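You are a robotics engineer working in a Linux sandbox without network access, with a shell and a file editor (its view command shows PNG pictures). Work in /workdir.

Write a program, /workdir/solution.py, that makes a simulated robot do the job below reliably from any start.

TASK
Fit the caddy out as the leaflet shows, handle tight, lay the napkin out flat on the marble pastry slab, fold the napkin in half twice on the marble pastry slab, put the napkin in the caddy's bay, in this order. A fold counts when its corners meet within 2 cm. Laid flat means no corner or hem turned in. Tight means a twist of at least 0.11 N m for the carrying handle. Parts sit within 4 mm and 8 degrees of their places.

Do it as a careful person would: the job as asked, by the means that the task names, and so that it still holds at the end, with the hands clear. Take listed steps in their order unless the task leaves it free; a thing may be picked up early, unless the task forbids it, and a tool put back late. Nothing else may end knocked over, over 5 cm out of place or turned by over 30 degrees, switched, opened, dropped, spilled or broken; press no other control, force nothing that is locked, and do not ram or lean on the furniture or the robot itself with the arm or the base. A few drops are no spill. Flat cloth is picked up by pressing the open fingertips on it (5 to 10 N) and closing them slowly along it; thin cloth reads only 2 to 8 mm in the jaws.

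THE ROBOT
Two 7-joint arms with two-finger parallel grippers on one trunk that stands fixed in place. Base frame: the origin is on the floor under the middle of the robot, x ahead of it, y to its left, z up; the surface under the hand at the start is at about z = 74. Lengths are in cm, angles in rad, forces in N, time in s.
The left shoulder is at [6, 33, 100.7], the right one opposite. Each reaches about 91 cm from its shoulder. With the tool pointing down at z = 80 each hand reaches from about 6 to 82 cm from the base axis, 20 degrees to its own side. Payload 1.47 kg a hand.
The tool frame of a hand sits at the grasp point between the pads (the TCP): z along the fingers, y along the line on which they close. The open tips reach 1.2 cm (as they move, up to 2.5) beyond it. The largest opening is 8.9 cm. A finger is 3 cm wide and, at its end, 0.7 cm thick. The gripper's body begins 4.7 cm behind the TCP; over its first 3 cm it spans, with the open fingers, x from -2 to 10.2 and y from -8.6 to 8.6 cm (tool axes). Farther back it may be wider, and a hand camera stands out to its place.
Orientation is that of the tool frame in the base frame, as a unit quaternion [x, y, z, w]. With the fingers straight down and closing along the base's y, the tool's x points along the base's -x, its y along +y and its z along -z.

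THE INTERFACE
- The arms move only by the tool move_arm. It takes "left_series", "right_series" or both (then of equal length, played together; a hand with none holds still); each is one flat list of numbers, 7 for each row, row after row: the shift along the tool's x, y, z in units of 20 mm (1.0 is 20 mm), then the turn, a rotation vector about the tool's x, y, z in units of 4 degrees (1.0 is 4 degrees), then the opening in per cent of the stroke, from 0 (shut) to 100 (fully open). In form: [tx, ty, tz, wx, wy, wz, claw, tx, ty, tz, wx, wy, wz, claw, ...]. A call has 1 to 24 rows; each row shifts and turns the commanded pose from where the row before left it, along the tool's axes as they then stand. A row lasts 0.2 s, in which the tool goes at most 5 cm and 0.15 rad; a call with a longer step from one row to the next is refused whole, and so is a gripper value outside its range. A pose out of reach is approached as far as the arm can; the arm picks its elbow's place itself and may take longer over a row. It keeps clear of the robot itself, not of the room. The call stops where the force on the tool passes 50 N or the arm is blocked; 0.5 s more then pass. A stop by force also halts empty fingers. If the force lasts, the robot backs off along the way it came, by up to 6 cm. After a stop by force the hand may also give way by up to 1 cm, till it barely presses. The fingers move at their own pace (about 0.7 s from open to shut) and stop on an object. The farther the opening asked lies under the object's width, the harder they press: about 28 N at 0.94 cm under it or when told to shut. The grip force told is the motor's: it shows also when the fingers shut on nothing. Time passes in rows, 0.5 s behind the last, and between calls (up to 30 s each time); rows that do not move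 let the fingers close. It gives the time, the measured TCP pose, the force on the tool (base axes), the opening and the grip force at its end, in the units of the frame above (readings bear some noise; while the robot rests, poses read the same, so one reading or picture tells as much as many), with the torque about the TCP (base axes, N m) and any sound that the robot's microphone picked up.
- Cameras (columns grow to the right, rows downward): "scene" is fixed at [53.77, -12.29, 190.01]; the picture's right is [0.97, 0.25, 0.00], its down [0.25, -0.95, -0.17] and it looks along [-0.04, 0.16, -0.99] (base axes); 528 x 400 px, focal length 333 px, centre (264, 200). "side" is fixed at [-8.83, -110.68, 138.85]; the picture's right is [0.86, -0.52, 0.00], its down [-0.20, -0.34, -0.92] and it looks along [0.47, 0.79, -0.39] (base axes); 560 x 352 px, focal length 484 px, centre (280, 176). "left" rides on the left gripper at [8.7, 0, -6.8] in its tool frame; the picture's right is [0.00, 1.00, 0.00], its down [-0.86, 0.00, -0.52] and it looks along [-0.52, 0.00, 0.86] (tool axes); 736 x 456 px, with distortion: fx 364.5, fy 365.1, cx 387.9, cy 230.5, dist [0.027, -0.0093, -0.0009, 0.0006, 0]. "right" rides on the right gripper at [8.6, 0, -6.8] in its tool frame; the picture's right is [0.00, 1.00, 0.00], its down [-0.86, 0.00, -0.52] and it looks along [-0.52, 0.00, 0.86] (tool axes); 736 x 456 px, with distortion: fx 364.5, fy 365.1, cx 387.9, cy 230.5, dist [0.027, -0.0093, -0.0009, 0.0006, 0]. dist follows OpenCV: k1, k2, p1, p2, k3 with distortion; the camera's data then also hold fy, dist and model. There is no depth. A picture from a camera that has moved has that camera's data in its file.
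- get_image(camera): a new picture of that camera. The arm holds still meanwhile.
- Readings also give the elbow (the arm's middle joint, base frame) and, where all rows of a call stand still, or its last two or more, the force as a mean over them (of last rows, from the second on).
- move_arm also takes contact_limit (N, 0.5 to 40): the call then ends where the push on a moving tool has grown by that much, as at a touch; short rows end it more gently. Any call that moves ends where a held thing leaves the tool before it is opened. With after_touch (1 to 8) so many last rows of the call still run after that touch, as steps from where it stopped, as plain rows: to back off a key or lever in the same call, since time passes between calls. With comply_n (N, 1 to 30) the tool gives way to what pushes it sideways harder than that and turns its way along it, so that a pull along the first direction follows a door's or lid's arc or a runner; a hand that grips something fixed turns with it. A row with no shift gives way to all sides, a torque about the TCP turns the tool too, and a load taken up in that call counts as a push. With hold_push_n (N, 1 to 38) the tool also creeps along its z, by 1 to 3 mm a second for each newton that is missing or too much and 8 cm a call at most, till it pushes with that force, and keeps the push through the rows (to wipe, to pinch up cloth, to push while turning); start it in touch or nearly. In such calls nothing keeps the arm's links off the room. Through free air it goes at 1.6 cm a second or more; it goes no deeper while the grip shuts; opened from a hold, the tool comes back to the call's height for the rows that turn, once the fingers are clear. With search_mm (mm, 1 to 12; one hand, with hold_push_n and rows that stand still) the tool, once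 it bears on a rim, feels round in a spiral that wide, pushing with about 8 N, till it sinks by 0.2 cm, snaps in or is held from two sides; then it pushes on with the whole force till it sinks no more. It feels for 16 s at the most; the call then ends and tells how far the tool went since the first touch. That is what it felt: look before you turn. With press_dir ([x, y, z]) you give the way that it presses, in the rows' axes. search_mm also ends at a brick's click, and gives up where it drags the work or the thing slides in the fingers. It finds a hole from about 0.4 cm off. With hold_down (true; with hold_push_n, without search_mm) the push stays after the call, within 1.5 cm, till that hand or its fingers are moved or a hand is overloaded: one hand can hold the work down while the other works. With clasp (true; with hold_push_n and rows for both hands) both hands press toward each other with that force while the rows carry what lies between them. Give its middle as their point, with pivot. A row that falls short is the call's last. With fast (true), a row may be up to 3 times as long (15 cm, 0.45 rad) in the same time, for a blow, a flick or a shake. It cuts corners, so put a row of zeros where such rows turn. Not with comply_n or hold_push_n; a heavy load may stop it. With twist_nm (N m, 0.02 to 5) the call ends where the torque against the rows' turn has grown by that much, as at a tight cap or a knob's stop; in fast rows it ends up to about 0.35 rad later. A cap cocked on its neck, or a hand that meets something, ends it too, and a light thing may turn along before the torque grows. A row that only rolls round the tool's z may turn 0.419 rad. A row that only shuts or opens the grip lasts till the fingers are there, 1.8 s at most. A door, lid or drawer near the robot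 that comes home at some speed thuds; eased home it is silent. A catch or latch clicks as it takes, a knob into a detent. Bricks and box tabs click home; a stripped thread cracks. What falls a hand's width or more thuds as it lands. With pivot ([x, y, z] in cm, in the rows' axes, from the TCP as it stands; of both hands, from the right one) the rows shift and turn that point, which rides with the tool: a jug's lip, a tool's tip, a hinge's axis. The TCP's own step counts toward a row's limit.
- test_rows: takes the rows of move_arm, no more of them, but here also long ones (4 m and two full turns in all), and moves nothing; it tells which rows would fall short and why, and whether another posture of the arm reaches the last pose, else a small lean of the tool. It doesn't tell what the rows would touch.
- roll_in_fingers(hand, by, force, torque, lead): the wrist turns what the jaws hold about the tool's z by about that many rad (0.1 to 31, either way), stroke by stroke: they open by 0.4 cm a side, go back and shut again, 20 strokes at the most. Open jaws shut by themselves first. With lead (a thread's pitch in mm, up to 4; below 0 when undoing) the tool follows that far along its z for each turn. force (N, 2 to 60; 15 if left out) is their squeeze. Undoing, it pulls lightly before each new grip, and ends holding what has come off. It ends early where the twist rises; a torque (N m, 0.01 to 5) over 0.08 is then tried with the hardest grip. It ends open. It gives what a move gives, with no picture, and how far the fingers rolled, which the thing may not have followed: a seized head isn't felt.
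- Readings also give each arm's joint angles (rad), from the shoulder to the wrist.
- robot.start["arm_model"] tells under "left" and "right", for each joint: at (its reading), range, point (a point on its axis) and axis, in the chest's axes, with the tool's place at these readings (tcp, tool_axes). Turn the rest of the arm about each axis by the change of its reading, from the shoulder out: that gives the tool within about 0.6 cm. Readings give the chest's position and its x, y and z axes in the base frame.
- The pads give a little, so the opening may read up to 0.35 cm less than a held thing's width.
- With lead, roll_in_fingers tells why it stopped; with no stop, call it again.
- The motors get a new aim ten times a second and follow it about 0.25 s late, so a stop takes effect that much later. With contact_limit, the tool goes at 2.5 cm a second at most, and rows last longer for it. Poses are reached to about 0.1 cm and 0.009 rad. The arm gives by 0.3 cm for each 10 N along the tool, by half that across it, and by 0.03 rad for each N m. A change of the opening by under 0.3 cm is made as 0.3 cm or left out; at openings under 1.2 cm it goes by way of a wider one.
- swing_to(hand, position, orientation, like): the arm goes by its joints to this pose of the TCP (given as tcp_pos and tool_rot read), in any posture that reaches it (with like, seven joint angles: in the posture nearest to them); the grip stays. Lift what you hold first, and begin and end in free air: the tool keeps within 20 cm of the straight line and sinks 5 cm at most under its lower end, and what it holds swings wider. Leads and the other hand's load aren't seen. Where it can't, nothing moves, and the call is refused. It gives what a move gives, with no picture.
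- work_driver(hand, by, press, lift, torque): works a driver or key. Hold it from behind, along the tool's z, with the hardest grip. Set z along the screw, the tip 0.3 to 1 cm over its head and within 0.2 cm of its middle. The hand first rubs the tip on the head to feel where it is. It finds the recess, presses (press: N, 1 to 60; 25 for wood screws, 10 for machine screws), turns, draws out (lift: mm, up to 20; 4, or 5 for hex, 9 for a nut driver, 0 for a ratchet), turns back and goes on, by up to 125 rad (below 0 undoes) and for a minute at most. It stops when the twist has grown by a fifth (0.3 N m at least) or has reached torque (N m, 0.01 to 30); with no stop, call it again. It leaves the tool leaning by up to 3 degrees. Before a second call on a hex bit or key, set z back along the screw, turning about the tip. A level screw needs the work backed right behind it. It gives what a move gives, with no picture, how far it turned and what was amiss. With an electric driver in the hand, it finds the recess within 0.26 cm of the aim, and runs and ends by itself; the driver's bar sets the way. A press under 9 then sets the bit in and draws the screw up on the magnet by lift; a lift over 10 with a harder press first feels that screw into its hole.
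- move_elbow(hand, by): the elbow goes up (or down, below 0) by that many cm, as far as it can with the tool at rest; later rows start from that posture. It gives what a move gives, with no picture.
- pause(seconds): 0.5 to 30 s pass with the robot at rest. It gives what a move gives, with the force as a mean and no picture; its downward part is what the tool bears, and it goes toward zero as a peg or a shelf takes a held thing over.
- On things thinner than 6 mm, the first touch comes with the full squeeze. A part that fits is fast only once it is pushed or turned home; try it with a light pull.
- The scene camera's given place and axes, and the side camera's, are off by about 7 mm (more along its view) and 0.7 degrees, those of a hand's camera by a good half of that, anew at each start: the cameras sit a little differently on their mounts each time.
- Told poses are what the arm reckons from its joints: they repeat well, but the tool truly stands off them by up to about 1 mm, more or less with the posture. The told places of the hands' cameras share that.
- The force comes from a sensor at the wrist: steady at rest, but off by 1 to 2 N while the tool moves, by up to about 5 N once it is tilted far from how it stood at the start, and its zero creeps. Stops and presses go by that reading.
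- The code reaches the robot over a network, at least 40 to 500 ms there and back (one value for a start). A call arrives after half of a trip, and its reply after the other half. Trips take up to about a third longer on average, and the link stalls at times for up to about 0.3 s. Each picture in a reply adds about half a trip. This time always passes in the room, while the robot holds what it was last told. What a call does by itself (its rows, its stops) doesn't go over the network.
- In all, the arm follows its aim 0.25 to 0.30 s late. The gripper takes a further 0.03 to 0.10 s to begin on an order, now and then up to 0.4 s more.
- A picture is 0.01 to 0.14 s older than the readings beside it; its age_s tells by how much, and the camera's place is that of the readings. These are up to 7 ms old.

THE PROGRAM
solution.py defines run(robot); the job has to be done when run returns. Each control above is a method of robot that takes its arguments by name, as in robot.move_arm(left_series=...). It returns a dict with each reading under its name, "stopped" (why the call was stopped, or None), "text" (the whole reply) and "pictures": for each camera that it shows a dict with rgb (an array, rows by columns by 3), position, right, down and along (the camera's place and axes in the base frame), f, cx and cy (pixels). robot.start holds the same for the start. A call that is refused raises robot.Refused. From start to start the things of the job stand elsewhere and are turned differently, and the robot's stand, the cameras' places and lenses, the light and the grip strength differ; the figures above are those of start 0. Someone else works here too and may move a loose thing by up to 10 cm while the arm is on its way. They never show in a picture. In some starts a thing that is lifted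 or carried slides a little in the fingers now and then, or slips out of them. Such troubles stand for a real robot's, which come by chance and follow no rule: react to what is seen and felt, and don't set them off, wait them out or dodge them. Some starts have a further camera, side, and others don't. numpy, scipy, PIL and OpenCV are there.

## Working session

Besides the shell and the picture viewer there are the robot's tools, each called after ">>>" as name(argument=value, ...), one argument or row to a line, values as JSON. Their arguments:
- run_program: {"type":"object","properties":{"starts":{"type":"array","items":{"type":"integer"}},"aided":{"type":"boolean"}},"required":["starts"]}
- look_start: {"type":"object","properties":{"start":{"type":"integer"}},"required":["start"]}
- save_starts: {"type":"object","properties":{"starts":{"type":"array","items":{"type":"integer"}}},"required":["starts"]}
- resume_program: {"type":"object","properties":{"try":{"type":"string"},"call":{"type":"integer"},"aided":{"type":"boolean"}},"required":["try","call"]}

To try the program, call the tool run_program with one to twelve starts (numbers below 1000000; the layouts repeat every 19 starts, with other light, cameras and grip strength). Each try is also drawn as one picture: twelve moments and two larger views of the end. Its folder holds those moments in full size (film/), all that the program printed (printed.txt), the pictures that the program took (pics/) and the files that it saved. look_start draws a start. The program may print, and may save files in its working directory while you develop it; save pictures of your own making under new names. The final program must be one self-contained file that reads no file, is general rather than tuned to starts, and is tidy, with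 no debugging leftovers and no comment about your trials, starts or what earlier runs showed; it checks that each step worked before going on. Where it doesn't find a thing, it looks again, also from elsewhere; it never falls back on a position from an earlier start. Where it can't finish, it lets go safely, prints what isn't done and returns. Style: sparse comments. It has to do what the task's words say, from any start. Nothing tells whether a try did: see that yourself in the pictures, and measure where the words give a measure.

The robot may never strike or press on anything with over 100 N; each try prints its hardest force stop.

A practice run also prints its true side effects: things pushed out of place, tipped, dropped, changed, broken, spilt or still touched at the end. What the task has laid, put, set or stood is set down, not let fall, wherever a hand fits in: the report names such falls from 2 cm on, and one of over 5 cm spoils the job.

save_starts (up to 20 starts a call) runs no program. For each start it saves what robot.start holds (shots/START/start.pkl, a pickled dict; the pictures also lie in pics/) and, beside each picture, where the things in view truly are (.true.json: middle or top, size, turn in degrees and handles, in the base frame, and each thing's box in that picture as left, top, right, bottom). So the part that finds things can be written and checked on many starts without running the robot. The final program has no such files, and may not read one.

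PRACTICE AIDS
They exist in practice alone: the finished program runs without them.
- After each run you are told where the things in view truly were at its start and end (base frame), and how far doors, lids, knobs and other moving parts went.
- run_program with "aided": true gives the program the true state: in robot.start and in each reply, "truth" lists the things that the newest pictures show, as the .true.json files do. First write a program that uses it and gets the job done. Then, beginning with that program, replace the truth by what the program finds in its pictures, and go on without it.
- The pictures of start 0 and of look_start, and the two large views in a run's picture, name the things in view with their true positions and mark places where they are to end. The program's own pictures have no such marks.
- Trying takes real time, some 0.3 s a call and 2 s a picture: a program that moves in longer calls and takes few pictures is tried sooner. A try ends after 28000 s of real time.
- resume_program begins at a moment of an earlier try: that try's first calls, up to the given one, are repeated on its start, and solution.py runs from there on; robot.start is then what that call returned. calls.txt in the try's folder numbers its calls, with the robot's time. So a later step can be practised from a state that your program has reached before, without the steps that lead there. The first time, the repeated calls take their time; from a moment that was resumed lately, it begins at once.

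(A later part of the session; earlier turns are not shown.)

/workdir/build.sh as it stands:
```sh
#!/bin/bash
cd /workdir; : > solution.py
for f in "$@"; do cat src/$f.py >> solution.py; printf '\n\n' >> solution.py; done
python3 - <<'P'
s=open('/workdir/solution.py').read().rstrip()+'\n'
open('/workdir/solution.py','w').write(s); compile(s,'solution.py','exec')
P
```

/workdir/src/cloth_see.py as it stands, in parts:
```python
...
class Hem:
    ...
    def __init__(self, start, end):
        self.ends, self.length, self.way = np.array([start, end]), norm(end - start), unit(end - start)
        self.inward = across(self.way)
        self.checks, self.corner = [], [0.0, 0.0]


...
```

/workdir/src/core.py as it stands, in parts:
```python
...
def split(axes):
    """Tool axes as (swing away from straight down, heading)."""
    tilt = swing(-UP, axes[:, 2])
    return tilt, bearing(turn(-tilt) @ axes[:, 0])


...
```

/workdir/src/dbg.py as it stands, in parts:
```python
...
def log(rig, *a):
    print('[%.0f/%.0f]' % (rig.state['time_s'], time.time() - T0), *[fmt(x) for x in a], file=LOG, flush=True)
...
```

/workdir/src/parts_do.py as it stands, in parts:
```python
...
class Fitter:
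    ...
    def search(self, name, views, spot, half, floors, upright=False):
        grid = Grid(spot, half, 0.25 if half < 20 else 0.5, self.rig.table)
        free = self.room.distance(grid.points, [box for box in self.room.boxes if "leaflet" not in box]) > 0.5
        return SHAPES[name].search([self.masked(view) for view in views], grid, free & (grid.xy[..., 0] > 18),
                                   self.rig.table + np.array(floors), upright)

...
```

View /tmp/a.png

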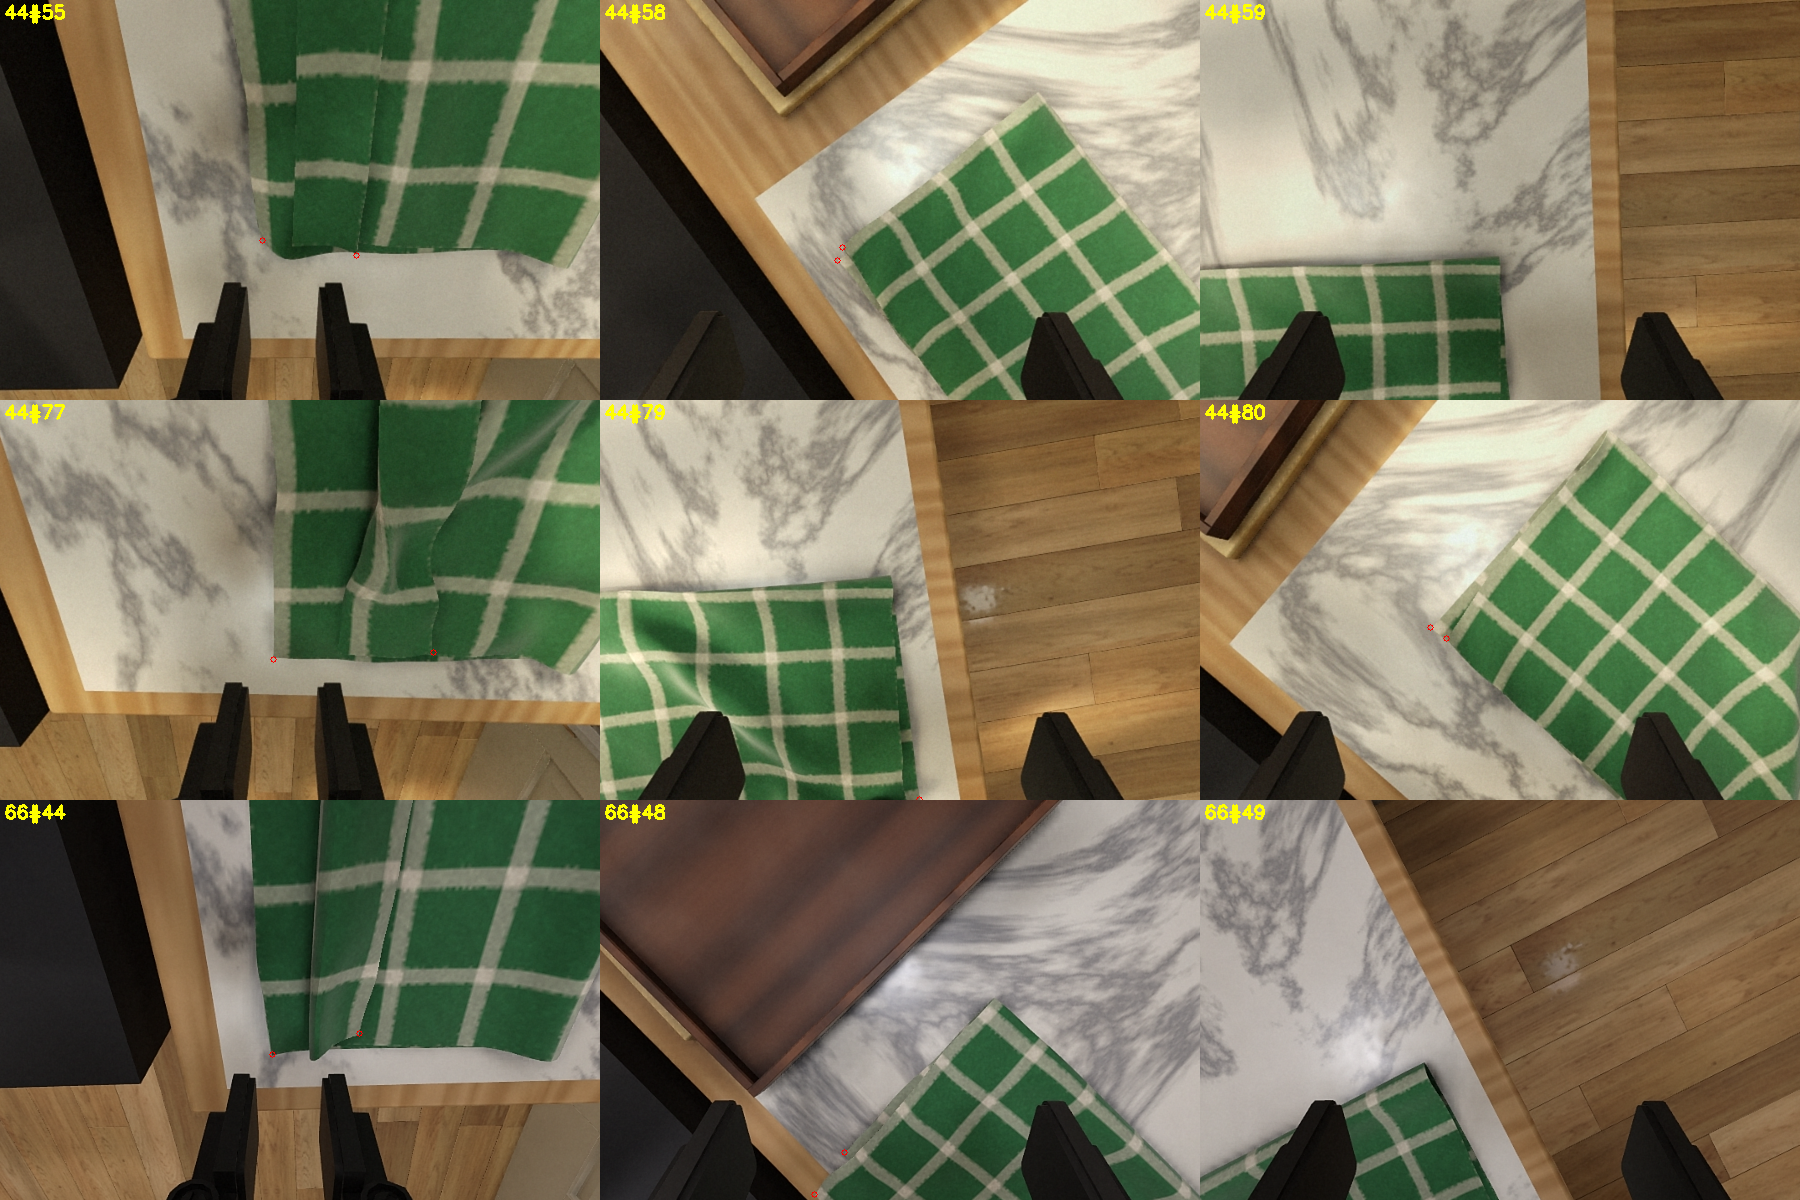

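```bash
cd /workdir; for s in 44 66 26; do echo == $s; python3 - <<E
import re
out=[]
for l in open('runs/060_start$s/log.txt'):
    if 'LOOK' in l:
        o=float(re.search(r'open (\S+)',l)[1])
        out.append([o,'#'+l.split()[2]+' %.2f '%o+re.search(r' z (\[.*?\])',l)[1]+' g'+re.search(r'gaps (\[.*?\])',l)[1]])
    elif 'LAY' in l and out: out[-1][1]+=' '+l.split()[2][:3]+('-' if 'sense -1' in l else '')
print('\n'.join(o[1] for o in out if o[0]>0.8))
E
done; cat src/xl.py src/e1.py x.sh src/res.py src/exp10.py
```

```text
== 44
#52 0.95 [0.1, 0.1, 1.3, 0.1] g[31.0, 31.9, 32.4, 32.4, 44.1, 46.2] str str
#53 0.99 [0.1, 0.1, 0.8, 0.1] g[31.7, 32.7, 33.1, 33.1, 45.6, 46.7] sli
#54 0.93 [0.1, 0.1, 1.1, 0.1] g[30.6, 32.1, 32.1, 32.3, 43.7, 46.1] fol- str
#69 0.97 [0.4, 0.1, 0.5, 0.1] g[32.4, 32.5, 32.6, 33.3, 45.6, 46.9] str
#70 0.98 [0.3, 0.1, 0.5, 0.1] g[32.5, 33.2, 33.2, 33.3, 46.7, 46.8] fol- str
#71 0.97 [0.3, 0.1, 0.5, 0.1] g[32.3, 32.8, 33.0, 33.1, 46.3, 46.6] fol- str
#72 0.93 [0.3, 0.1, 0.4, 0.1] g[31.8, 31.9, 32.1, 33.1, 45.4, 45.7] str str str str
#73 0.96 [0.3, 0.1, 0.5, 0.1] g[31.9, 32.5, 32.7, 33.0, 45.9, 46.1] fol- str
#74 0.94 [0.3, 0.1, 0.5, 0.1] g[31.7, 31.8, 33.1, 33.4, 45.6, 46.4] str str str str
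#75 0.95 [0.3, 0.1, 0.5, 0.1] g[31.7, 32.1, 33.0, 33.1, 45.7, 46.2] str str
#76 0.96 [0.3, 0.1, 0.5, 0.1] g[32.3, 32.4, 33.0, 33.2, 46.1, 46.5] fol- str
#85 0.89 [0.1, 0.1, 0.1, 3.1] g[28.1, 29.2, 31.7, 32.5, 40.5, 45.0]
== 66
#36 0.89 [0.8, 0.0, 0.1, 0.2] g[29.7, 31.7, 31.7, 33.4, 43.3, 46.1] str str str str
#37 0.91 [0.7, 0.1, 0.1, 0.2] g[26.6, 31.6, 32.8, 32.8, 41.3, 46.1] sli
#38 0.93 [1.2, 0.1, 0.1, 0.2] g[29.1, 31.7, 32.3, 33.4, 43.0, 46.4] str str str str
#39 0.93 [1.3, 0.1, 0.1, 0.2] g[29.3, 31.6, 32.0, 33.3, 42.8, 46.3] hem- str
#42 0.96 [0.1, 0.8, 1.2, 1.5] g[31.5, 32.3, 32.3, 32.3, 44.6, 46.1] fol- str
#43 0.96 [0.1, 0.6, 1.2, 0.1] g[32.2, 32.3, 32.3, 32.4, 45.0, 46.4] fol- str
== 26
#54 0.86 [1.9, 0.1, 3.7, 1.6] g[23.6, 26.9, 29.3, 30.5, 36.6, 41.2] str str str str str str str
#55 0.85 [1.8, 0.1, 3.5, 1.9] g[22.6, 26.5, 29.3, 30.9, 36.5, 40.8] str str str str str
#56 0.84 [1.6, 0.1, 3.5, 2.0] g[21.8, 26.7, 28.8, 31.1, 35.8, 40.8] hem- str
#58 0.88 [0.1, 0.6, 1.0, 0.1] g[22.0, 26.3, 29.4, 32.6, 36.6, 41.7] str str str str str str
#59 0.89 [0.1, 2.5, 0.4, 0.1] g[24.9, 26.4, 32.2, 32.4, 40.5, 41.9] str str str str
#60 0.88 [0.1, 2.7, 0.6, 0.1] g[24.5, 25.7, 31.8, 32.0, 40.1, 41.0] sli
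#61 0.85 [0.1, 2.5, 0.4, 0.1] g[24.5, 24.6, 32.0, 32.3, 39.6, 41.3] par-
#62 0.84 [0.1, 2.8, 0.1, 0.1] g[24.7, 25.3, 31.2, 31.4, 39.0, 41.1] str str str str str str str str str
#63 0.89 [0.1, 2.3, 0.1, 0.1] g[25.1, 25.9, 32.5, 32.7, 40.9, 41.8]
def snap(rig, tag, cams=('right',)):
    for c in cams: rig.picture(c)
    n = TRUTH['napkin']; q = np.array(n['own_corners'])
    log(rig, tag, NPIC[0], [rig.width(h) for h in HANDS], 'top', n['top_z'], 'sides', np.round([norm(a[:2] - b[:2]) for a, b in zip(q, np.roll(q, -1, 0))], 1), 'diag', np.round([norm(q[0, :2] - q[2, :2]), norm(q[1, :2] - q[3, :2])], 1), 'z', np.round(q[:, 2] - 74, 1))
    return q
def begin(robot):
    rig, room, slab, fitter = setup(robot)
    nap = Napkin(rig, room, slab, fitter); nap.centre = slab.centre
    return rig, nap
def run(robot):
    try: main(*begin(robot))
    except Exception: print(traceback.format_exc(), file=LOG, flush=True)
def grip(rig, hand, xy, close, z=None):
    heading = bearing(close) + np.pi / 2
    if abs(wrap(heading - rig.outward(hand, xy))) > np.pi / 2: heading += np.pi
    r = tool(heading); return at(xy, rig.table if z is None else z) - TIP * r[:, 2], r
def peek(nap, xy, tag, hand='right'):
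    out = ray(nap.rig.outward(hand, xy))
    pose = nap.rig.in_reach(hand, at(xy - 3 * out, 74 + 12), tool(bearing(out), 0.1))
    nap.room.reach(hand, pose, 100)
    nap.rig.call('pause', seconds=0.5); return snap(nap.rig, tag, (hand,))
def nip(nap, xy, close, lift=5, wait=4, o=45, way=(0, 0), hand='right'):
    rig = nap.rig; st = {hand: grip(rig, hand, xy, close)}
    nap.pinch(Hold('', xy, close, 0, opening=o), st); w = rig.width(hand)
    nap.glide([{hand: (st[hand][0] + lift * UP, st[hand][1])}], 3); rig.call('pause', seconds=wait)
    log(rig, 'nip', w, rig.width(hand))
    nap.glide([{hand: (st[hand][0] + 2 * UP, st[hand][1])}], 3); nap.let_go(np.array(way, float))
def iron(nap, xy, close, o=80, force=5, hand='right'):
    rig = nap.rig; st = {hand: grip(rig, hand, xy, close)}
    nap.hover(st, 3)
    rig.move([{hand: (st[hand][0] - 0.1 * UP, st[hand][1])}], step=1.0, contact_limit=4)
    for grips in ([3] * 3, [*np.linspace(3, o, 14), o, o, o]):
        with suppress(Slipped): rig.play({hand: [[0] * 6 + [g] for g in grips]}, hold_push_n=force)
    log(rig, 'iron', rig.force(hand), rig.pose(hand)[0])
    rig.go(hand, (st[hand][0] + 5 * UP, None))
def stroke(nap, xy, out, o=95, force=5, tilt=0.01, hand='right', shots=False):
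    rig = nap.rig; p, r = grip(rig, hand, xy, out); r = turn(tilt * at(across(out), 0) * -1) @ r; p = at(xy, rig.table) - TIP * r[:, 2]
    nap.hover({hand: (p + UP, r)}, 0)
    rig.move([{hand: (p - 0.1 * UP, r)}], step=1.0, contact_limit=3)
    grips = np.linspace(0, o, 17); w = grips / 100 * STROKE; sign = np.sign(r[:2, 1] @ out)
    rows = [[0, sign * (b - a) / 4, (tip_length(a) - tip_length(b)) / 2, 0, 0, 0, g] for a, b, g in zip(w, w[1:], grips[1:])]
    with suppress(Slipped): rig.play({hand: [[0] * 7] * 2}, hold_push_n=force)
    for part in ([rows[:5], rows[5:9], rows[9:]] if shots else [rows]):
        with suppress(Slipped): rig.play({hand: part}, hold_push_n=force)
        log(rig, 'stroke', rig.force(hand), rig.state[hand + '_wrist_torque'], (r[:, 1] * sign)[2])
        if shots: snap(rig, 'mid', (hand,))
    rig.go(hand, (rig.pose(hand)[0] + 5 * UP, None))
def square(rig, angle):
    q = snap(rig, 'square')[:, :2]
    e = q - np.roll(q, 1, 0); a = np.angle(((e @ [1, 1j]) ** 4).sum()) / 4
    a += np.pi / 2 * round(wrap(angle - a) / (np.pi / 2)); f = Rect(q.mean(0), a); f.size = 2 * abs(f.local(q)).mean(0); return f
def overview(nap, tag):
    nap.room.park('left'); out = ray(nap.rig.outward('right', nap.centre))
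    nap.room.view('right', nap.centre + 4 * out, 45, -4 * out); NPIC[0] -= 1; return snap(nap.rig, tag)
def wrench(rig, hand):
    return np.array([rig.force(hand), rig.state[hand + '_wrist_torque']], float)
def share(rig, hand, out, rest):
    force, torque = wrench(rig, hand) - rest
    torque = 100 * torque - np.cross(TIP * rig.pose(hand)[1][:, 2], force)
    return torque @ np.cross(at(out, 0), UP) / (max(force[2], 2) * (rig.width(hand) / 2 + 0.35)), force[2], -rig.pose(hand)[1][2, 1] * np.sign(rig.pose(hand)[1][:2, 1] @ out)
def tilt_row(rig, hand, out, angle, grip, shift=0.0, sink=0.0):
    sign = np.sign(rig.pose(hand)[1][:2, 1] @ out)
    return [0, sign * (shift + TIP * angle) / 2, sink / 2, sign * np.degrees(angle) / 4, 0, 0, grip]
def sweep_rows(rig, hand, out, grips, thick, drag):
    w = np.array(grips) / 100 * STROKE; tilt = np.minimum(thick / (w + 0.7), 0.9 * thick ** 0.75)
    return [tilt_row(rig, hand, out, t1 - t0, g, (1 - drag) * (b - a) / 2, tip_length(a) - tip_length(b)) for a, b, t0, t1, g in zip(w, w[1:], tilt, tilt[1:], grips[1:])]
def nip2(nap, hand, edge, out, bite, drag, thick=0.11, gap=0.9, shots=(1.3,)):
    rig = nap.rig; w0 = bite + gap; o = 100 * w0 / STROKE
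    mid = edge + (w0 / 2 - bite) * out
    p, r = grip(rig, hand, mid, out); r = turn(thick / (w0 + 0.7) * at(across(out), 0)) @ r; p = at(mid, rig.table) - tip_length(w0) * r[:, 2]
    nap.room.reach(hand, (p + 2 * UP, r), o) if norm(rig.pose(hand)[0] - p) > 14 or norm(rig.pose(hand)[1] - r) > 0.3 else rig.go(hand, (p + 3 * UP, r, o))
    rig.go(hand, (p + 0.1 * UP, r), step=1.0)
    rig.play({hand: [[0] * 6 + [o]] * 4}, hold_push_n=7)
    t0 = share(rig, hand, out, np.zeros((2, 3)))[2]
    ws = [w0, *shots, 0]
    for a, b in zip(ws, ws[1:]):
        grips = list(100 / STROKE * np.linspace(a, b, math.ceil((a - b) / 0.4) + 1)) + [100 / STROKE * b] * (1 + (b == 0))
        with suppress(Slipped): rig.play({hand: sweep_rows(rig, hand, out, grips, thick, drag)}, hold_push_n=7)
        if b: rig.picture(hand)
    w1 = rig.width(hand); p1, r1 = rig.pose(hand)
    nap.glide([{hand: (p1 + 2 * UP, r1)}], 2); rig.picture(hand)
    log(rig, 'nip2', NPIC[0], 'bite', bite, 'drag', drag, 'tilt %.3f' % t0, w1, rig.width(hand))
    nap.let_go(out * 0.5)
def main(rig, nap):
    global MOVES
    MOVES = 7
    inner = nap.let_go
    def let_go(way):
        hs = [h for h in HANDS if rig.grip[h] < 5]
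        rig.picture(hs[-1]); inner(way); snap(rig, 'released', hs[-1:])
    nap.let_go = let_go
    glide = nap.glide
    def glide2(stations, step):
        if len(stations) == 11 and rig.grip["right"] > 50: snap(rig, 'open')
        glide(stations, step)
        if rig.grip['left'] > 5 and rig.grip['right'] < 5 and len(stations) > 1: snap(rig, 'held')
    nap.glide = glide2
    nap.do()
def _stop(self, cloth): raise Failed('unfold')
Napkin.unfold = _stop
./build.sh core survey room parts_see parts_do cloth_see cloth_do dbg dbgc res xl ${1:-e1}
STATE = {'mount': {'right': [0.2564309644541883, -0.06558710085740241, 0.3661531568534772, -0.007938833684099096, -0.003221157110301029, -0.0038185978762039293]}, 'white': {'right': [190.60174560546875, 175.87261962890625, 157.5568389892578]}, 'table': 74.04192222222223, 'truth': {'table caddy': {'centre': [49.7, 17.4, 75.9], 'yaw': -173.0}, 'salt shaker': {'centre': [47.1, 45.4, 78.3], 'yaw': 26.0}, 'pepper shaker': {'centre': [29.7, 27.0, 78.3], 'yaw': -6.0}, 'toothpick holder': {'centre': [54.3, 36.6, 78.1], 'yaw': -55.0}, 'mustard pot': {'centre': [40.3, 42.1, 77.1], 'yaw': 21.0}, 'mustard pot lid': {'centre': [48.0, 36.5, 76.3], 'yaw': -90.0}, 'carrying handle': {'centre': [54.0, 42.7, 81.1], 'yaw': -90.0}, 'napkin': {'centre': [46.3, -20.3, 74.1]}, 'marble pastry slab': {'top': [49.5, -19.5, 74.0], 'yaw': 90.0}, "caddy's bay": {'top': [49.4, 20.3, 75.6], 'yaw': -173.0}, 'small maple board': {'centre': [43.5, 25.5, 74.5], 'yaw': -90.0}, 'handle block': {'centre': [54.0, 42.7, 75.8], 'yaw': -90.0}, 'caddy leaflet': {'centre': [80.42, 13.99, 87.3], 'yaw': -89.29}}, 'start': {'chest position': [0.01, 0.0, 100.7], 'arm_model': {'left': {'at': [1.25332, -0.7182, -0.69516, 2.14484, -0.4379, 1.5879, -2.45777], 'range': [[-3.05433,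 3.05433], [-2.02458, 2.05949], [-3.05433, 3.05433], [-0.05236, 3.15905], [-3.05433, 3.05433], [-1.65806, 3.10669], [-3.05433, 3.05433]], 'point': [[6.0, 33.0, 0.0], [6.0, 33.0, 0.0], [-0.02, 51.32, 22.06], [4.12, 49.48, 24.71], [32.62, 30.41, 32.27], [32.62, 30.41, 32.27], [38.51, 25.63, 22.56]], 'axis': [[0.0, 0.0, -1.0], [0.95, 0.3122, 0.0], [0.2055, -0.6252, -0.753], [0.5789, 0.698, -0.4215], [-0.7742, 0.6328, -0.0155], [0.6328, 0.7743, 0.0028], [-0.0006, -0.0031, 1.0]], 'slides': [False, False, False, False, False, False, False], 'tcp': [38.52, 25.68, 7.58], 'tool_axes': [[-1.0, 0.0014, -0.0006], [0.0014, 1.0, 0.0031], [0.0006, 0.0031, -1.0]]}, 'right': {'at': [0.88837, -0.31189, -0.22585, 2.04081, -0.07173, 1.40324, -2.46091], 'range': [[-3.05433, 3.05433], [-2.02458, 2.05949], [-3.05433, 3.05433], [-0.05236, 3.15905], [-3.05433, 3.05433], [-1.65806, 3.10669], [-3.05433, 3.05433]], 'point': [[6.0, -33.0, 0.0], [6.0, -33.0, 0.0], [0.33, -39.98, 27.89], [4.32, -36.94, 29.46], [31.81, -15.19, 31.45], [31.81, -15.19, 31.45], [37.73, -10.38, 21.76]], 'axis': [[0.0, 0.0, 1.0], [-0.7761, 0.6306, 0.0], [-0.1935, -0.2381, 0.9518], [-0.622, 0.78, 0.0687], [0.7641, 0.6238, -0.1645], [-0.6326, 0.7745, -0.0019], [0.0029, -0.0001, -1.0]], 'slides': [False, False, False, False, False, False, False], 'tcp': [37.77, -10.38, 6.78], 'tool_axes': [[-1.0, -0.0042, -0.0029], [-0.0042, 1.0, -0.0001], [0.0029, -0.0001, -1.0]]}}}}
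def setup(robot):
    for k, v in STATE['start'].items(): robot.start.setdefault(k, v)
    rig = Rig(robot); room = Room(rig); T = STATE['truth']
    rig.mount = {k: np.array(v) for k, v in STATE['mount'].items()}; rig.white = {k: np.array(v) for k, v in STATE['white'].items()}; rig.table = STATE['table']
    slab = Rect(T['marble pastry slab']['top'], 0, SLAB); L = T['caddy leaflet']; c = T['table caddy']
    for level in range(1, 5): room.add(f"leaflet {level}", Rect(L['centre'], np.radians(L['yaw'] + 90), (LEAFLET[0] * (1.25 - level / 4), LEAFLET[1])), 74 + LEAFLET_HEIGHT * level / 4, 0.3)
    room.brink = Rect(slab.world((0, -SLAB[1] / 2 - RIM)), slab.angle - np.pi / 2)
    f = Fitter.__new__(Fitter); f.rig, f.room, f.slab, f.hand, f.places, f.seated, f.top = rig, room, slab, 'left', {}, set(SHAPES), rig.table + CADDY_TOP
    f.note_caddy(Rect(c['centre'], np.radians(c['yaw']), CADDY))
    for name, shape in SHAPES.items():
        o = T.get({'handle': 'carrying handle', 'lid': 'mustard pot lid'}.get(name, name))
        if o: room.add('loose ' + name, Rect(o['centre'], 0), o['centre'][2] + shape.height / 2, shape.radius)
    return rig, room, slab, f
def run(robot):
    try:
        rig, room, slab, fitter = setup(robot)
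        nap = Napkin(rig, room, slab, fitter.caddy); nap.centre = slab.centre
        cloth = nap.look(); s = cloth.shape
        k = int(np.argmin(s.size)); out = s.axes[k] * np.sign(s.axes[k] @ ray(np.radians(255))); along = across(out)
        for u, inset, opening, force, rows in TESTS:
            p = s.centre + u * along + (s.size[k] / 2 - inset) * out
            axes = tool(bearing(out)); pos = at(p, rig.table + TIP); low = at(p, rig.table + tip_length(opening * .089))
            if rig.pose('right')[0][2] > 90: room.reach('right', (pos + 3 * UP, axes), opening)
            else: rig.go('right', (pos + 4 * UP, axes, opening))
            rig.move([{'right': (low + 0.3 * UP, axes, opening)}], step=1.0, contact_limit=4)
            try:
                rig.picture('right'); q0 = np.array(TRUTH['napkin']['own_corners'])
                for grips in ([opening] * 4, [*np.linspace(opening, 0, rows), 0, 0]):
                    rig.play({'right': [[0] * 6 + [g] for g in grips]}, hold_push_n=force)
                w = [rig.width('right')]
                rig.go('right', (pos + 3.5 * UP, axes, 0)); w.append(rig.width('right'))
                rig.picture('right'); q = np.array(TRUTH['napkin']['own_corners'])
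                log(rig, NPIC[0], (u, inset, opening, force, rows), w, 'moved', (q - q0)[:, :2] @ along)
                rig.move([{'right': (pos + 0.3 * UP, axes, 0)}], step=1.0, contact_limit=2)
                rig.play({'right': [[0] * 6 + [g] for g in np.linspace(0, opening, 10)]}, hold_push_n=3)
            except Slipped: log(rig, 'slipped')
            rig.go('right', (pos + 5 * UP, axes, opening))
        nap.look()
    except Exception:
        print(traceback.format_exc(), file=LOG, flush=True)
TESTS = [(0, 2.5, 100, 8, 20), (-9, 2.5, 75, 8, 14), (9, 2.5, 75, 20, 14), (0, 5, 60, 30, 10), (-9, 2.5, 60, 3, 10), (9, 2.5, 60, 8, 2)]
```

```bash
cd /workdir; for r in 047 048 049 050 051; do for d in runs/${r}_*; do echo == $d; grep -E "sides" $d/log.txt | cut -c1-170 | sed 's/\[0.0, 0.0\]//; s/\[8.8[0-9], 8.8[0-9]\]//' ; done; done | head -90
```

```text
== runs/047_start57
[491/3] start 1  top 75.4 sides [32.6, 33.0, 32.0, 32.6] diag [46.9, 45.2] z [0.1, 0.1, 0.1, 1.2]
[496/10] a before 2  top 75.4 sides [32.6, 33.0, 32.0, 32.6] diag [46.9, 45.2] z [0.1, 0.1, 0.1, 1.2]
[522/68] a tip pinched 3  top 75.2 sides [32.2, 32.7, 31.7, 32.7] diag [46.9, 44.6] z [0.1, 0.1, 0.1, 1.2]
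[542/101] a ironed 4  top 75.2 sides [32.3, 32.6, 31.9, 32.7] diag [46.9, 44.7] z [0.1, 0.1, 0.1, 1.2]
[542/103] now 5  top 75.2 sides [32.3, 32.6, 31.9, 32.7] diag [46.9, 44.7] z [0.1, 0.1, 0.1, 1.2]
== runs/048_start57
[491/3] now 1  top 75.4 sides [32.6, 33.0, 32.0, 32.6] diag [46.9, 45.2] z [0.1, 0.1, 0.1, 1.2]
[532/79] 0 tip pinched 2  top 75.3 sides [31.0, 33.0, 32.2, 32.1] diag [45.8, 44.9] z [0.1, 0.1, 0.1, 1.2]
[543/89] later 3  top 75.3 sides [31.0, 33.0, 32.2, 32.1] diag [45.8, 44.9] z [0.1, 0.1, 0.1, 1.2]
[561/118] ironed 4  top 75.2 sides [32.5, 33.0, 31.8, 32.8] diag [47.1, 44.8] z [0.1, 0.1, 0.1, 1.2]
[564/122] now 5  top 75.2 sides [32.5, 33.0, 31.8, 32.8] diag [47.1, 44.8] z [0.1, 0.1, 0.1, 1.2]
[600/191] 1 tip pinched 6  top 75.2 sides [32.1, 32.8, 32.1, 32.8] diag [47.2, 44.6] z [0.1, 0.1, 0.1, 1.2]
[611/200] later 7  top 75.2 sides [32.1, 32.8, 32.1, 32.8] diag [47.2, 44.6] z [0.1, 0.1, 0.1, 1.2]
[630/233] ironed 8  top 75.2 sides [32.8, 33.4, 32.3, 32.8] diag [47.2, 45.7] z [0.1, 0.1, 0.1, 1.2]
[632/237] now 9  top 75.2 sides [32.8, 33.4, 32.3, 32.8] diag [47.2, 45.7] z [0.1, 0.1, 0.1, 1.2]
[660/277] 2 tip pinched 10  top 75.2 sides [32.7, 32.1, 31.3, 32.5] diag [45.7, 45.2] z [0.1, 0.1, 0.1, 1.2]
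[671/285] later 11  top 75.2 sides [32.7, 32.1, 31.3, 32.5] diag [45.7, 45.2] z [0.1, 0.1, 0.1, 1.2]
[689/312] ironed 12  top 75.2 sides [32.7, 33.1, 32.4, 32.4] diag [47.1, 45.2] z [0.1, 0.1, 0.1, 1.2]
== runs/049_start57
[491/3] now 1  top 75.4 sides [32.6, 33.0, 32.0, 32.6] diag [46.9, 45.2] z [0.1, 0.1, 0.1, 1.2]
[496/9] before 2  top 75.4 sides [32.6, 33.0, 32.0, 32.6] diag [46.9, 45.2] z [0.1, 0.1, 0.1, 1.2]
[516/42] ironed 3  top 75.4 sides [32.6, 33.0, 32.6, 33.0] diag [46.9, 45.9] z [0.1, 0.1, 0.1, 0.6]
[527/51] later 4  top 75.4 sides [32.6, 33.0, 32.6, 33.0] diag [46.9, 45.9] z [0.1, 0.1, 0.1, 0.6]
[548/82] ironed over the tip 5  top 75.4 sides [32.6, 33.0, 31.4, 33.0] diag [46.9, 45.0] z [0.1, 0.1, 0.1, 0.7]
[580/142] pressed 6  top 75.4 sides [32.6, 33.0, 31.4, 33.0] diag [46.9, 45.0] z [0.1, 0.1, 0.1, 0.7]
[610/214] lifted 7  top 77.7 sides [33.0, 33.4, 25.3, 28.1] diag [46.1, 37.3] z [0.1, 0.1, 0.1, 0.5]
== runs/050_start66
[553/1533] now 1  top 76.1 sides [33.1, 27.2, 30.2, 24.2] diag [43.0, 38.2] z [0.7, 0.5, 0.1, 2.1]
[558/1541] before 2  top 76.1 sides [33.1, 27.2, 30.2, 24.2] diag [43.0, 38.2] z [0.7, 0.5, 0.1, 2.1]
[568/1567] mid 3 [8.84, 2.36] top 76.6 sides [33.1, 27.3, 31.6, 25.0] diag [43.2, 39.9] z [0.7, 0.5, 0.1, 2.6]
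[570/1574] mid 4 [8.84, 4.24] top 75.9 sides [33.1, 27.3, 33.9, 26.4] diag [43.2, 42.7] z [0.7, 0.5, 0.1, 0.3]
[573/1588] mid 5 [8.84, 7.64] top 75.9 sides [33.1, 27.3, 33.4, 26.2] diag [43.2, 42.2] z [0.7, 0.5, 0.1, 1.6]
[579/1599] corner stroked 6  top 75.9 sides [33.1, 27.3, 33.3, 26.2] diag [43.2, 42.1] z [0.7, 0.5, 0.1, 1.7]
[579/1601] now 7  top 75.9 sides [33.1, 27.3, 33.3, 26.2] diag [43.2, 42.1] z [0.7, 0.5, 0.1, 1.7]
[589/1628] mid 8 [8.84, 2.72] top 75.7 sides [32.9, 27.1, 33.3, 26.8] diag [43.5, 41.9] z [0.6, 0.6, 0.1, 1.7]
[591/1639] mid 9 [8.84, 4.76] top 76.2 sides [32.4, 33.4, 33.3, 31.5] diag [46.5, 45.8] z [1.7, 1.5, 0.1, 1.7]
[594/1655] mid 10 [8.84, 8.48] top 75.9 sides [32.8, 33.4, 33.2, 33.2] diag [47.7, 46.1] z [0.2, 0.9, 0.1, 1.9]
[599/1668] hem stroked 11  top 75.9 sides [32.8, 33.4, 33.2, 33.2] diag [47.7, 46.1] z [0.2, 0.9, 0.1, 1.9]
== runs/051_start57
[491/3] square 1  top 75.4 sides [32.6, 33.0, 32.0, 32.6] diag [46.9, 45.2] z [0.1, 0.1, 0.1, 1.2]
[515/69] hang 2 [0.2, 0.2] top 108.1 sides [0.9, 32.5, 1.2, 30.6] diag [31.6, 31.5] z [4.4, 30.8, 31.4, 7.2]
[521/102] down 3 [0.2, 0.2] top 75.8 sides [26.7, 33.2, 24.8, 32.6] diag [43.3, 40.1] z [0.1, 0.0, 0.7, 1.3]
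[536/151] 3.4 press 4  top 75.7 sides [26.2, 32.0, 26.6, 32.4] diag [43.2, 40.0] z [0.1, 0.1, 0.3, 1.3]
[536/152] square 5  top 75.7 sides [26.2, 32.0, 26.6, 32.4] diag [43.2, 40.0] z [0.1, 0.1, 0.3, 1.3]
[561/232] hang 6 [0.24, 0.2] top 108.8 sides [0.6, 31.1, 1.7, 30.4] diag [31.5, 29.9] z [11.2, 24.5, 27.3, 13.5]
[579/285] 3.4 drop 7  top 76.4 sides [13.5, 32.9, 16.2, 32.1] diag [37.7, 33.6] z [0.1, 0.1, 0.9, 1.3]
[579/287] square 8  top 76.4 sides [13.5, 32.9, 16.2, 32.1] diag [37.7, 33.6] z [0.1, 0.1, 0.9, 1.3]
[602/355] hang 9 [0.16, 0.2] top 107.8 sides [2.4, 32.6, 2.7, 32.2] diag [34.9, 29.9] z [21.6, 14.4, 15.5, 20.6]
[607/384] down 10 [0.16, 0.2] top 75.8 sides [7.4, 33.3, 4.4, 32.3] diag [36.3, 29.8] z [0.1, 1.0, 0.9, 1.7]
[622/428] 1.6 press 11  top 75.8 sides [7.5, 33.2, 4.3, 32.4] diag [36.3, 29.8] z [0.1, 1.0, 0.9, 1.7]
[622/430] square 12  top 75.8 sides [7.5, 33.2, 4.3, 32.4] diag [36.3, 29.8] z [0.1, 1.0, 0.9, 1.7]
[650/551] hang 13 [0.2, 0.16] top 107.9 sides [10.1, 27.9, 2.0, 18.8] diag [20.8, 25.9] z [8.7, 30.5, 32.9, 33.4]
[667/599] 1.6 drop 14  top 77.3 sides [18.1, 28.8, 8.9, 30.7] diag [26.4, 27.6] z [0.1, 0.2, 1.6, 0.1]
```

```bash
cd /workdir; for r in 024 025 ; do for d in runs/${r}_*; do echo == $d; cut -c1-230 $d/log.txt | head -40; done; done; sed -n 1,162p src/xlib.py | grep -n "def "
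```

```text
== runs/024_start57
[491/381] [47.3, -20.0] 89.67 [32.8, 32.3]
[506/411] pinched 2 [0.0, 0.2] top 75.6 gaps [29.1, 30.4, 32.2, 33.2, 43.4, 45.0] [[63.9, -35.3, 74.1], [30.7, -34.4, 74.1], [31.6, -4.0, 74.1], [63.7, -6.2, 75.2]]
[511/432] hang 3 [0.0, 0.2] top 92.5 gaps [2.1, 17.2, 18.1, 23.7, 25.1, 25.8] [[61.8, -34.8, 76.8], [43.9, -34.5, 74.1], [52.5, -10.9, 74.1], [60.9, -32.9, 76.4]]
[515/450] laid 4 [0.0, 0.2] top 79.7 gaps [2.6, 18.7, 21.3, 23.7, 25.0, 25.9] [[68.0, -25.3, 74.1], [44.8, -34.6, 74.1], [53.1, -10.1, 74.1], [65.9, -23.8, 74.1]]
[525/468] LOOK 5 open 0.44 top 79.7 gaps [2.6, 18.8, 21.4, 23.8, 25.1, 25.9] z [74.1, 74.1, 74.1, 74.1] err [-3.58, 2.18] area 0.45 size [27.4, 17.5] sides [16.34, 25.21, 15.26, 28.78] flaws [2.35, 2.06] cut 0 hems [[17, [1.0, 1.0
== runs/025_start57
[491/3] [47.3, -20.0] 89.67 [32.8, 32.3]
[511/71] pinched 2 [0.2, 0.2] top 75.8 gaps [29.1, 30.1, 32.3, 33.0, 43.2, 45.0] [[63.7, -35.5, 74.1], [30.7, -34.0, 74.1], [31.7, -3.9, 74.1], [63.9, -6.4, 75.2]]
[516/96] hang 3 [0.2, 0.2] top 92.5 gaps [2.0, 3.6, 31.0, 31.1, 32.7, 32.7] [[60.0, -32.4, 76.0], [28.2, -25.0, 77.4], [29.8, -25.7, 74.3], [60.4, -30.6, 76.8]]
[520/125] laid 4 [0.2, 0.2] top 78.4 gaps [3.0, 3.3, 31.6, 31.7, 32.6, 33.0] [[61.4, -26.1, 74.5], [30.1, -15.8, 74.2], [30.6, -18.7, 74.9], [61.9, -22.9, 74.1]]
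[532/147] LOOK 5 open 0.51 top 75.7 gaps [3.1, 3.3, 31.6, 31.7, 32.6, 33.0] z [74.5, 74.2, 74.9, 74.1] err [2.32, 6.95] area 0.52 size [16.8, 33.25] sides [31.88, 15.89, 34.21, 17.45] flaws [1.05, 0.83] cut 0 hems [[17, [1.0, 1.0]
1:def snap(rig, tag, cams=('right',)):
5:def hover(self, station, o):
9:def close(rig, station, o, force=7):
14:def grip(xy, heading, lean=0.0, z=74.04):
16:def mover(station, floor=74.04):
18:    def st(xy, z, g=0, spin=0.0, tilt=(0, 0, 0)):
22:def sweep(rig, station, angle, goal, hang, drag, h=3.0, on=4.0, floor=74.0, spin=0.0, back=0.0, keep=False):
27:def begin(robot):
31:def frame_of(rig, angle):
35:def run(robot):
38:def nip(nap, spots, o=45, bite=2.4, force=7, n=8, lag=1):
54:def carry(rig, station, d, run, top, h=2.5, on=3.0, floor=74.04, back=0.0, bulge=0.3, shots=True):
64:def glide(rig, path, step):
70:def scoop_pose(e, d, heading, tilt, lean, w, bite, z):
77:def scoop(nap, spots, o=45, bite=2.4, tilt=0.08, depth=0.22, n=10, far=True, stages=1):
96:def corners(rig):
98:def head(rig, hand, p, d):
101:def flip(nap, hand, tip, target, c=0.4, side=(0, 0), short=3.3, top=None, h=2.5, d=None, o=45):
110:def brush(nap, hand, a, b, z=1.0, lean=0.0, lift=2.0, grip_=0):
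118:def unhand(rig, hand, p, r, d):
122:def fold2(nap, e, d, L, short=3.5, top=12.5, h=2.5, bite=3.3, tilt=0.03, depth=0.27, back=0.0, on=3.0, tries=3):
130:def square(nap):
133:def stow(nap, e, d, angle, bite=3.3, tilt=0.03, lead=5.0, h=2.5, L=16.7, hang=None, o=None, depth=0.27, flipped=True):
146:def stow2(nap, e, d, angle, path, bite=1.6, tilt=0.55, o=38, flipped=False, hang=15.7, L=16.7, back=0.0, eye=None):
154:    def at_(run, h, g=0):
```

```bash
cd /workdir; for r in 052 053 054 055 057 058; do for d in runs/${r}_*; do echo == $d; grep -E "LOOK|LAY fold|released|nip2" $d/log.txt | sed -E 's/ area.*//; s/ lean.*tag/ tag/; s/cpu.*//' | cut -c1-200 | head -16; done; done
```

```text
== runs/052_start57
== runs/053_start57
== runs/054_start57
[503/33] nip2 3 bite 1.8 drag 0 tilt 0.035 0.08 0.08
[517/72] nip2 6 bite 2.4 drag 0 tilt 0.027 0.2 0.2
[532/112] nip2 9 bite 3.0 drag 0 tilt 0.023 0.0 0.0
[548/154] nip2 12 bite 3.6 drag 0 tilt 0.018 0.2 0.2
[566/221] nip2 16 bite 2.4 drag 1 tilt 0.028 0.16 0.16
[581/268] nip2 19 bite 1.8 drag 1 tilt 0.036 0.0 0.0
[595/304] nip2 22 bite 2.4 drag 0 tilt 0.028 0.56 0.16
[610/337] nip2 25 bite 3.0 drag 1 tilt 0.024 0.2 0.16
== runs/055_start57
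[494/6] LOOK 1 open 0.98 top 75.4 gaps [32.0, 32.6, 32.6, 33.0, 45.2, 46.9] z [0.1, 0.1, 0.1, 1.2]
[494/7] LAY fold [60.45, -20.08] 0 20.99 sense -1 ['left', 'right'] to [-14.31, -0.69] -180 tag [3.7, 3.4, True, 0.0] 
[530/82] LOOK 3 open 0.51 top 76.6 gaps [1.8, 3.6, 29.9, 29.9, 33.3, 33.4] z [1.0, 0.1, 0.1, 1.3] local [[1.0, -15.8], [-0.6, -15.8], [-0.4, 17.5], [-0.0, 14.1]]
[562/164] LOOK 4 open 0.51 top 75.5 gaps [1.4, 2.5, 30.7, 31.2, 33.1, 33.5] z [0.5, 0.1, 0.1, 0.6] local [[1.1, -16.3], [-0.2, -15.8], [-0.3, 17.3], [-0.6, 14.9]]
[562/165] LAY fold [40.32, -32.8] -89 0.0 sense -1 ['right'] to [-9.75, 12.45] 91 tag [3.3, 4.0, True, 0.03] 
[580/207] LOOK 5 open 0.48 top 76.0 gaps [2.4, 3.5, 30.6, 32.0, 32.9, 34.3] z [0.3, 0.1, 0.1, 0.6] local [[2.5, -16.8], [-0.8, -15.6], [-0.8, 17.3], [-0.9, 15.0]]
[611/303] LOOK 6 open 0.5 top 75.8 gaps [2.2, 2.6, 30.9, 32.2, 33.0, 34.3] z [0.3, 0.1, 0.1, 0.5] local [[1.8, -16.9], [-0.5, -15.7], [-0.5, 17.3], [-0.8, 15.2]]
[611/304] LAY fold [39.35, -33.25] -90 0.0 sense -1 ['right'] to [-10.29, 11.55] 90 tag [3.3, 4.0, True, 0.03] 
[629/342] LOOK 7 open 0.49 top 76.8 gaps [1.7, 2.3, 30.9, 31.1, 33.1, 33.3] z [0.1, 0.1, 0.1, 0.6] local [[1.7, -16.1], [-0.0, -16.0], [-0.7, 17.1], [-0.9, 14.9]]
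[660/396] LOOK 8 open 0.5 top 76.1 gaps [2.1, 2.2, 31.0, 32.1, 33.1, 34.2] z [0.1, 0.1, 0.1, 0.5] local [[1.7, -16.8], [-0.2, -15.8], [-0.6, 17.3], [-0.9, 15.2]]
[707/530] LOOK 10 open 0.85 top 76.3 gaps [24.8, 25.7, 30.1, 33.5, 38.1, 42.8] z [2.3, 0.1, 0.1, 0.2]
[805/696] LOOK 11 open 0.97 top 75.1 gaps [32.3, 32.5, 33.2, 33.5, 46.2, 46.8] z [0.9, 0.1, 0.1, 0.3]
[805/699] LAY fold [57.68, -15.95] -2 20.59 sense -1 ['left', 'right'] to [-17.72, 4.49] 178 tag [3.4, 4.0, True, 0.02] 
== runs/057_start57
[494/6] LOOK 1 open 0.98 top 75.4 gaps [32.0, 32.6, 32.6, 33.0, 45.2, 46.9] z [0.1, 0.1, 0.1, 1.2]
[494/7] LAY fold [60.45, -20.08] 0 29.19 sense -1 ['left', 'right'] to [-14.47, -0.04] 180 tag [3.7, 3.4, True, 0.0] 
[520/76] released 3 [2.2, 2.24] top 76.4 sides [0.7, 33.3, 1.9, 32.4] diag [33.2, 32.5] z [2.0, 0.1, 0.1, 2.4]
[548/128] LOOK 4 open 0.51 top 75.5 gaps [0.8, 1.6, 32.6, 32.6, 33.2, 33.2] z [0.9, 0.1, 0.1, 1.4] local [[-0.1, -16.5], [-0.1, -16.5], [-0.3, 16.7], [0.5, 16.2]]
[572/173] LOOK 6 open 0.47 top 75.5 gaps [1.0, 1.6, 31.7, 32.1, 32.4, 32.9] z [-2.0, -2.5, 0.1, 1.4] local [[-0.5, -16.5], [-0.7, -15.7], [0.3, 16.4], [1.0, 15.8]]
[608/286] released 8 [2.2, 2.2] top 82.1 sides [24.7, 8.2, 24.2, 15.6] diag [18.8, 25.2] z [0.1, 0.1, 0.3, 4.3]
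[618/311] released 10 [2.2, 2.2] top 77.7 sides [24.7, 8.2, 23.5, 15.3] diag [18.8, 24.5] z [0.1, 0.1, 0.3, 1.0]
[627/322] LOOK 11 open 0.41 top 77.7 gaps [8.2, 15.3, 18.8, 23.5, 24.6, 24.7] z [0.1, 0.1, 0.3, 1.0]
[661/428] released 16 [8.88, 2.2] top 77.6 sides [24.7, 14.8, 19.9, 25.1] diag [39.6, 11.5] z [0.6, 0.1, 1.4, 0.1]
[665/434] LOOK 17 open 0.35 top 77.6 gaps [11.5, 14.9, 19.9, 24.7, 25.1, 39.6] z [0.6, 0.1, 1.4, 0.1]
[696/552] released 22 [8.88, 2.24] top 78.9 sides [16.0, 12.1, 14.0, 18.5] diag [11.6, 26.1] z [-12.5, 1.1, 0.1, 0.5]
[701/557] LOOK 23 open 0.33 top 78.9 gaps [12.1, 14.1, 17.1, 21.0, 22.6, 26.1] z [-12.5, 1.1, 0.1, 0.5]
[729/636] released 28 [8.88, 2.2] top 77.8 sides [10.6, 15.1, 24.9, 25.4] diag [9.9, 35.8] z [0.1, 0.1, 0.1, 0.1]
[734/643] LOOK 29 open 0.53 top 77.8 gaps [9.9, 10.6, 15.1, 24.9, 25.4, 35.8] z [0.1, 0.1, 0.1, 0.1]
[766/742] released 34 [8.88, 2.16] top 78.1 sides [9.7, 18.2, 9.9, 15.6] diag [18.2, 20.7] z [2.3, 0.7, 0.8, 0.1]
== runs/058_start57
[494/5] LOOK 1 open 0.98 top 75.4 gaps [32.0, 32.6, 32.6, 33.0, 45.2, 46.9] z [0.1, 0.1, 0.1, 1.2]
[494/6] LAY fold [60.45, -20.08] 0 29.19 sense -1 ['left', 'right'] to [-14.47, -0.04] 180 tag [3.7, 3.4, True, 0.0] 
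[519/60] released 3 [2.2, 2.28] top 76.2 sides [5.0, 33.1, 5.2, 32.7] diag [33.3, 33.3] z [1.9, 0.1, 0.1, 0.8]
[547/119] LOOK 4 open 0.5 top 76.3 gaps [0.8, 3.0, 32.7, 32.7, 32.9, 32.9] z [0.8, 0.1, 0.1, 0.7] local [[-0.6, -16.3], [-0.4, -16.5], [-1.0, 16.4], [1.9, 16.3]]
[570/159] LOOK 6 open 0.5 top 75.9 gaps [0.5, 2.6, 32.7, 32.8, 32.8, 32.9] z [-0.4, -0.9, 0.1, 0.8] local [[-0.9, -16.3], [-0.7, -16.4], [-0.5, 16.5], [2.0, 16.2]]
[570/160] LAY fold [39.55, -44.3] -90 0.0 sense -1 ['right'] to [-10.04, 4.66] 90 tag [1.57, 5.5, -0.36, 1.2] 
[595/249] released 12 [8.88, 2.24] top 75.9 sides [0.5, 0.3, 2.0, 2.7] diag [0.7, 2.2] z [0.2, 1.7, 0.1, 0.2]
[600/255] LOOK 13 open 0.25 top 75.9 gaps [0.7, 1.6, 1.6, 2.0, 2.7, 2.7] z [0.2, 1.7, 0.1, 0.2] local [[0.4, -0.9], [0.3, -0.4], [-0.0, -0.3], [-0.6, 1.6]]
[621/313] LOOK 14 open 0.25 top 75.8 gaps [0.6, 1.6, 1.6, 2.1, 2.7, 2.7] z [0.2, 1.7, 0.1, 0.3] local [[0.4, -0.9], [0.3, -0.5], [-0.0, -0.3], [-0.6, 1.7]]
[657/479] released 21 [8.88, 2.24] top 78.2 sides [0.2, 1.9, 2.7, 1.1] diag [1.7, 0.9] z [1.8, 2.9, 1.7, 1.7]
[668/494] LOOK 22 open 0.26 top 78.2 gaps [1.1, 1.1, 1.5, 1.7, 2.3, 2.7] z [1.8, 2.9, 1.7, 1.7] local [[-0.1, 0.0], [-0.2, 0.3], [0.8, -1.4], [-0.4, 1.1]]
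```

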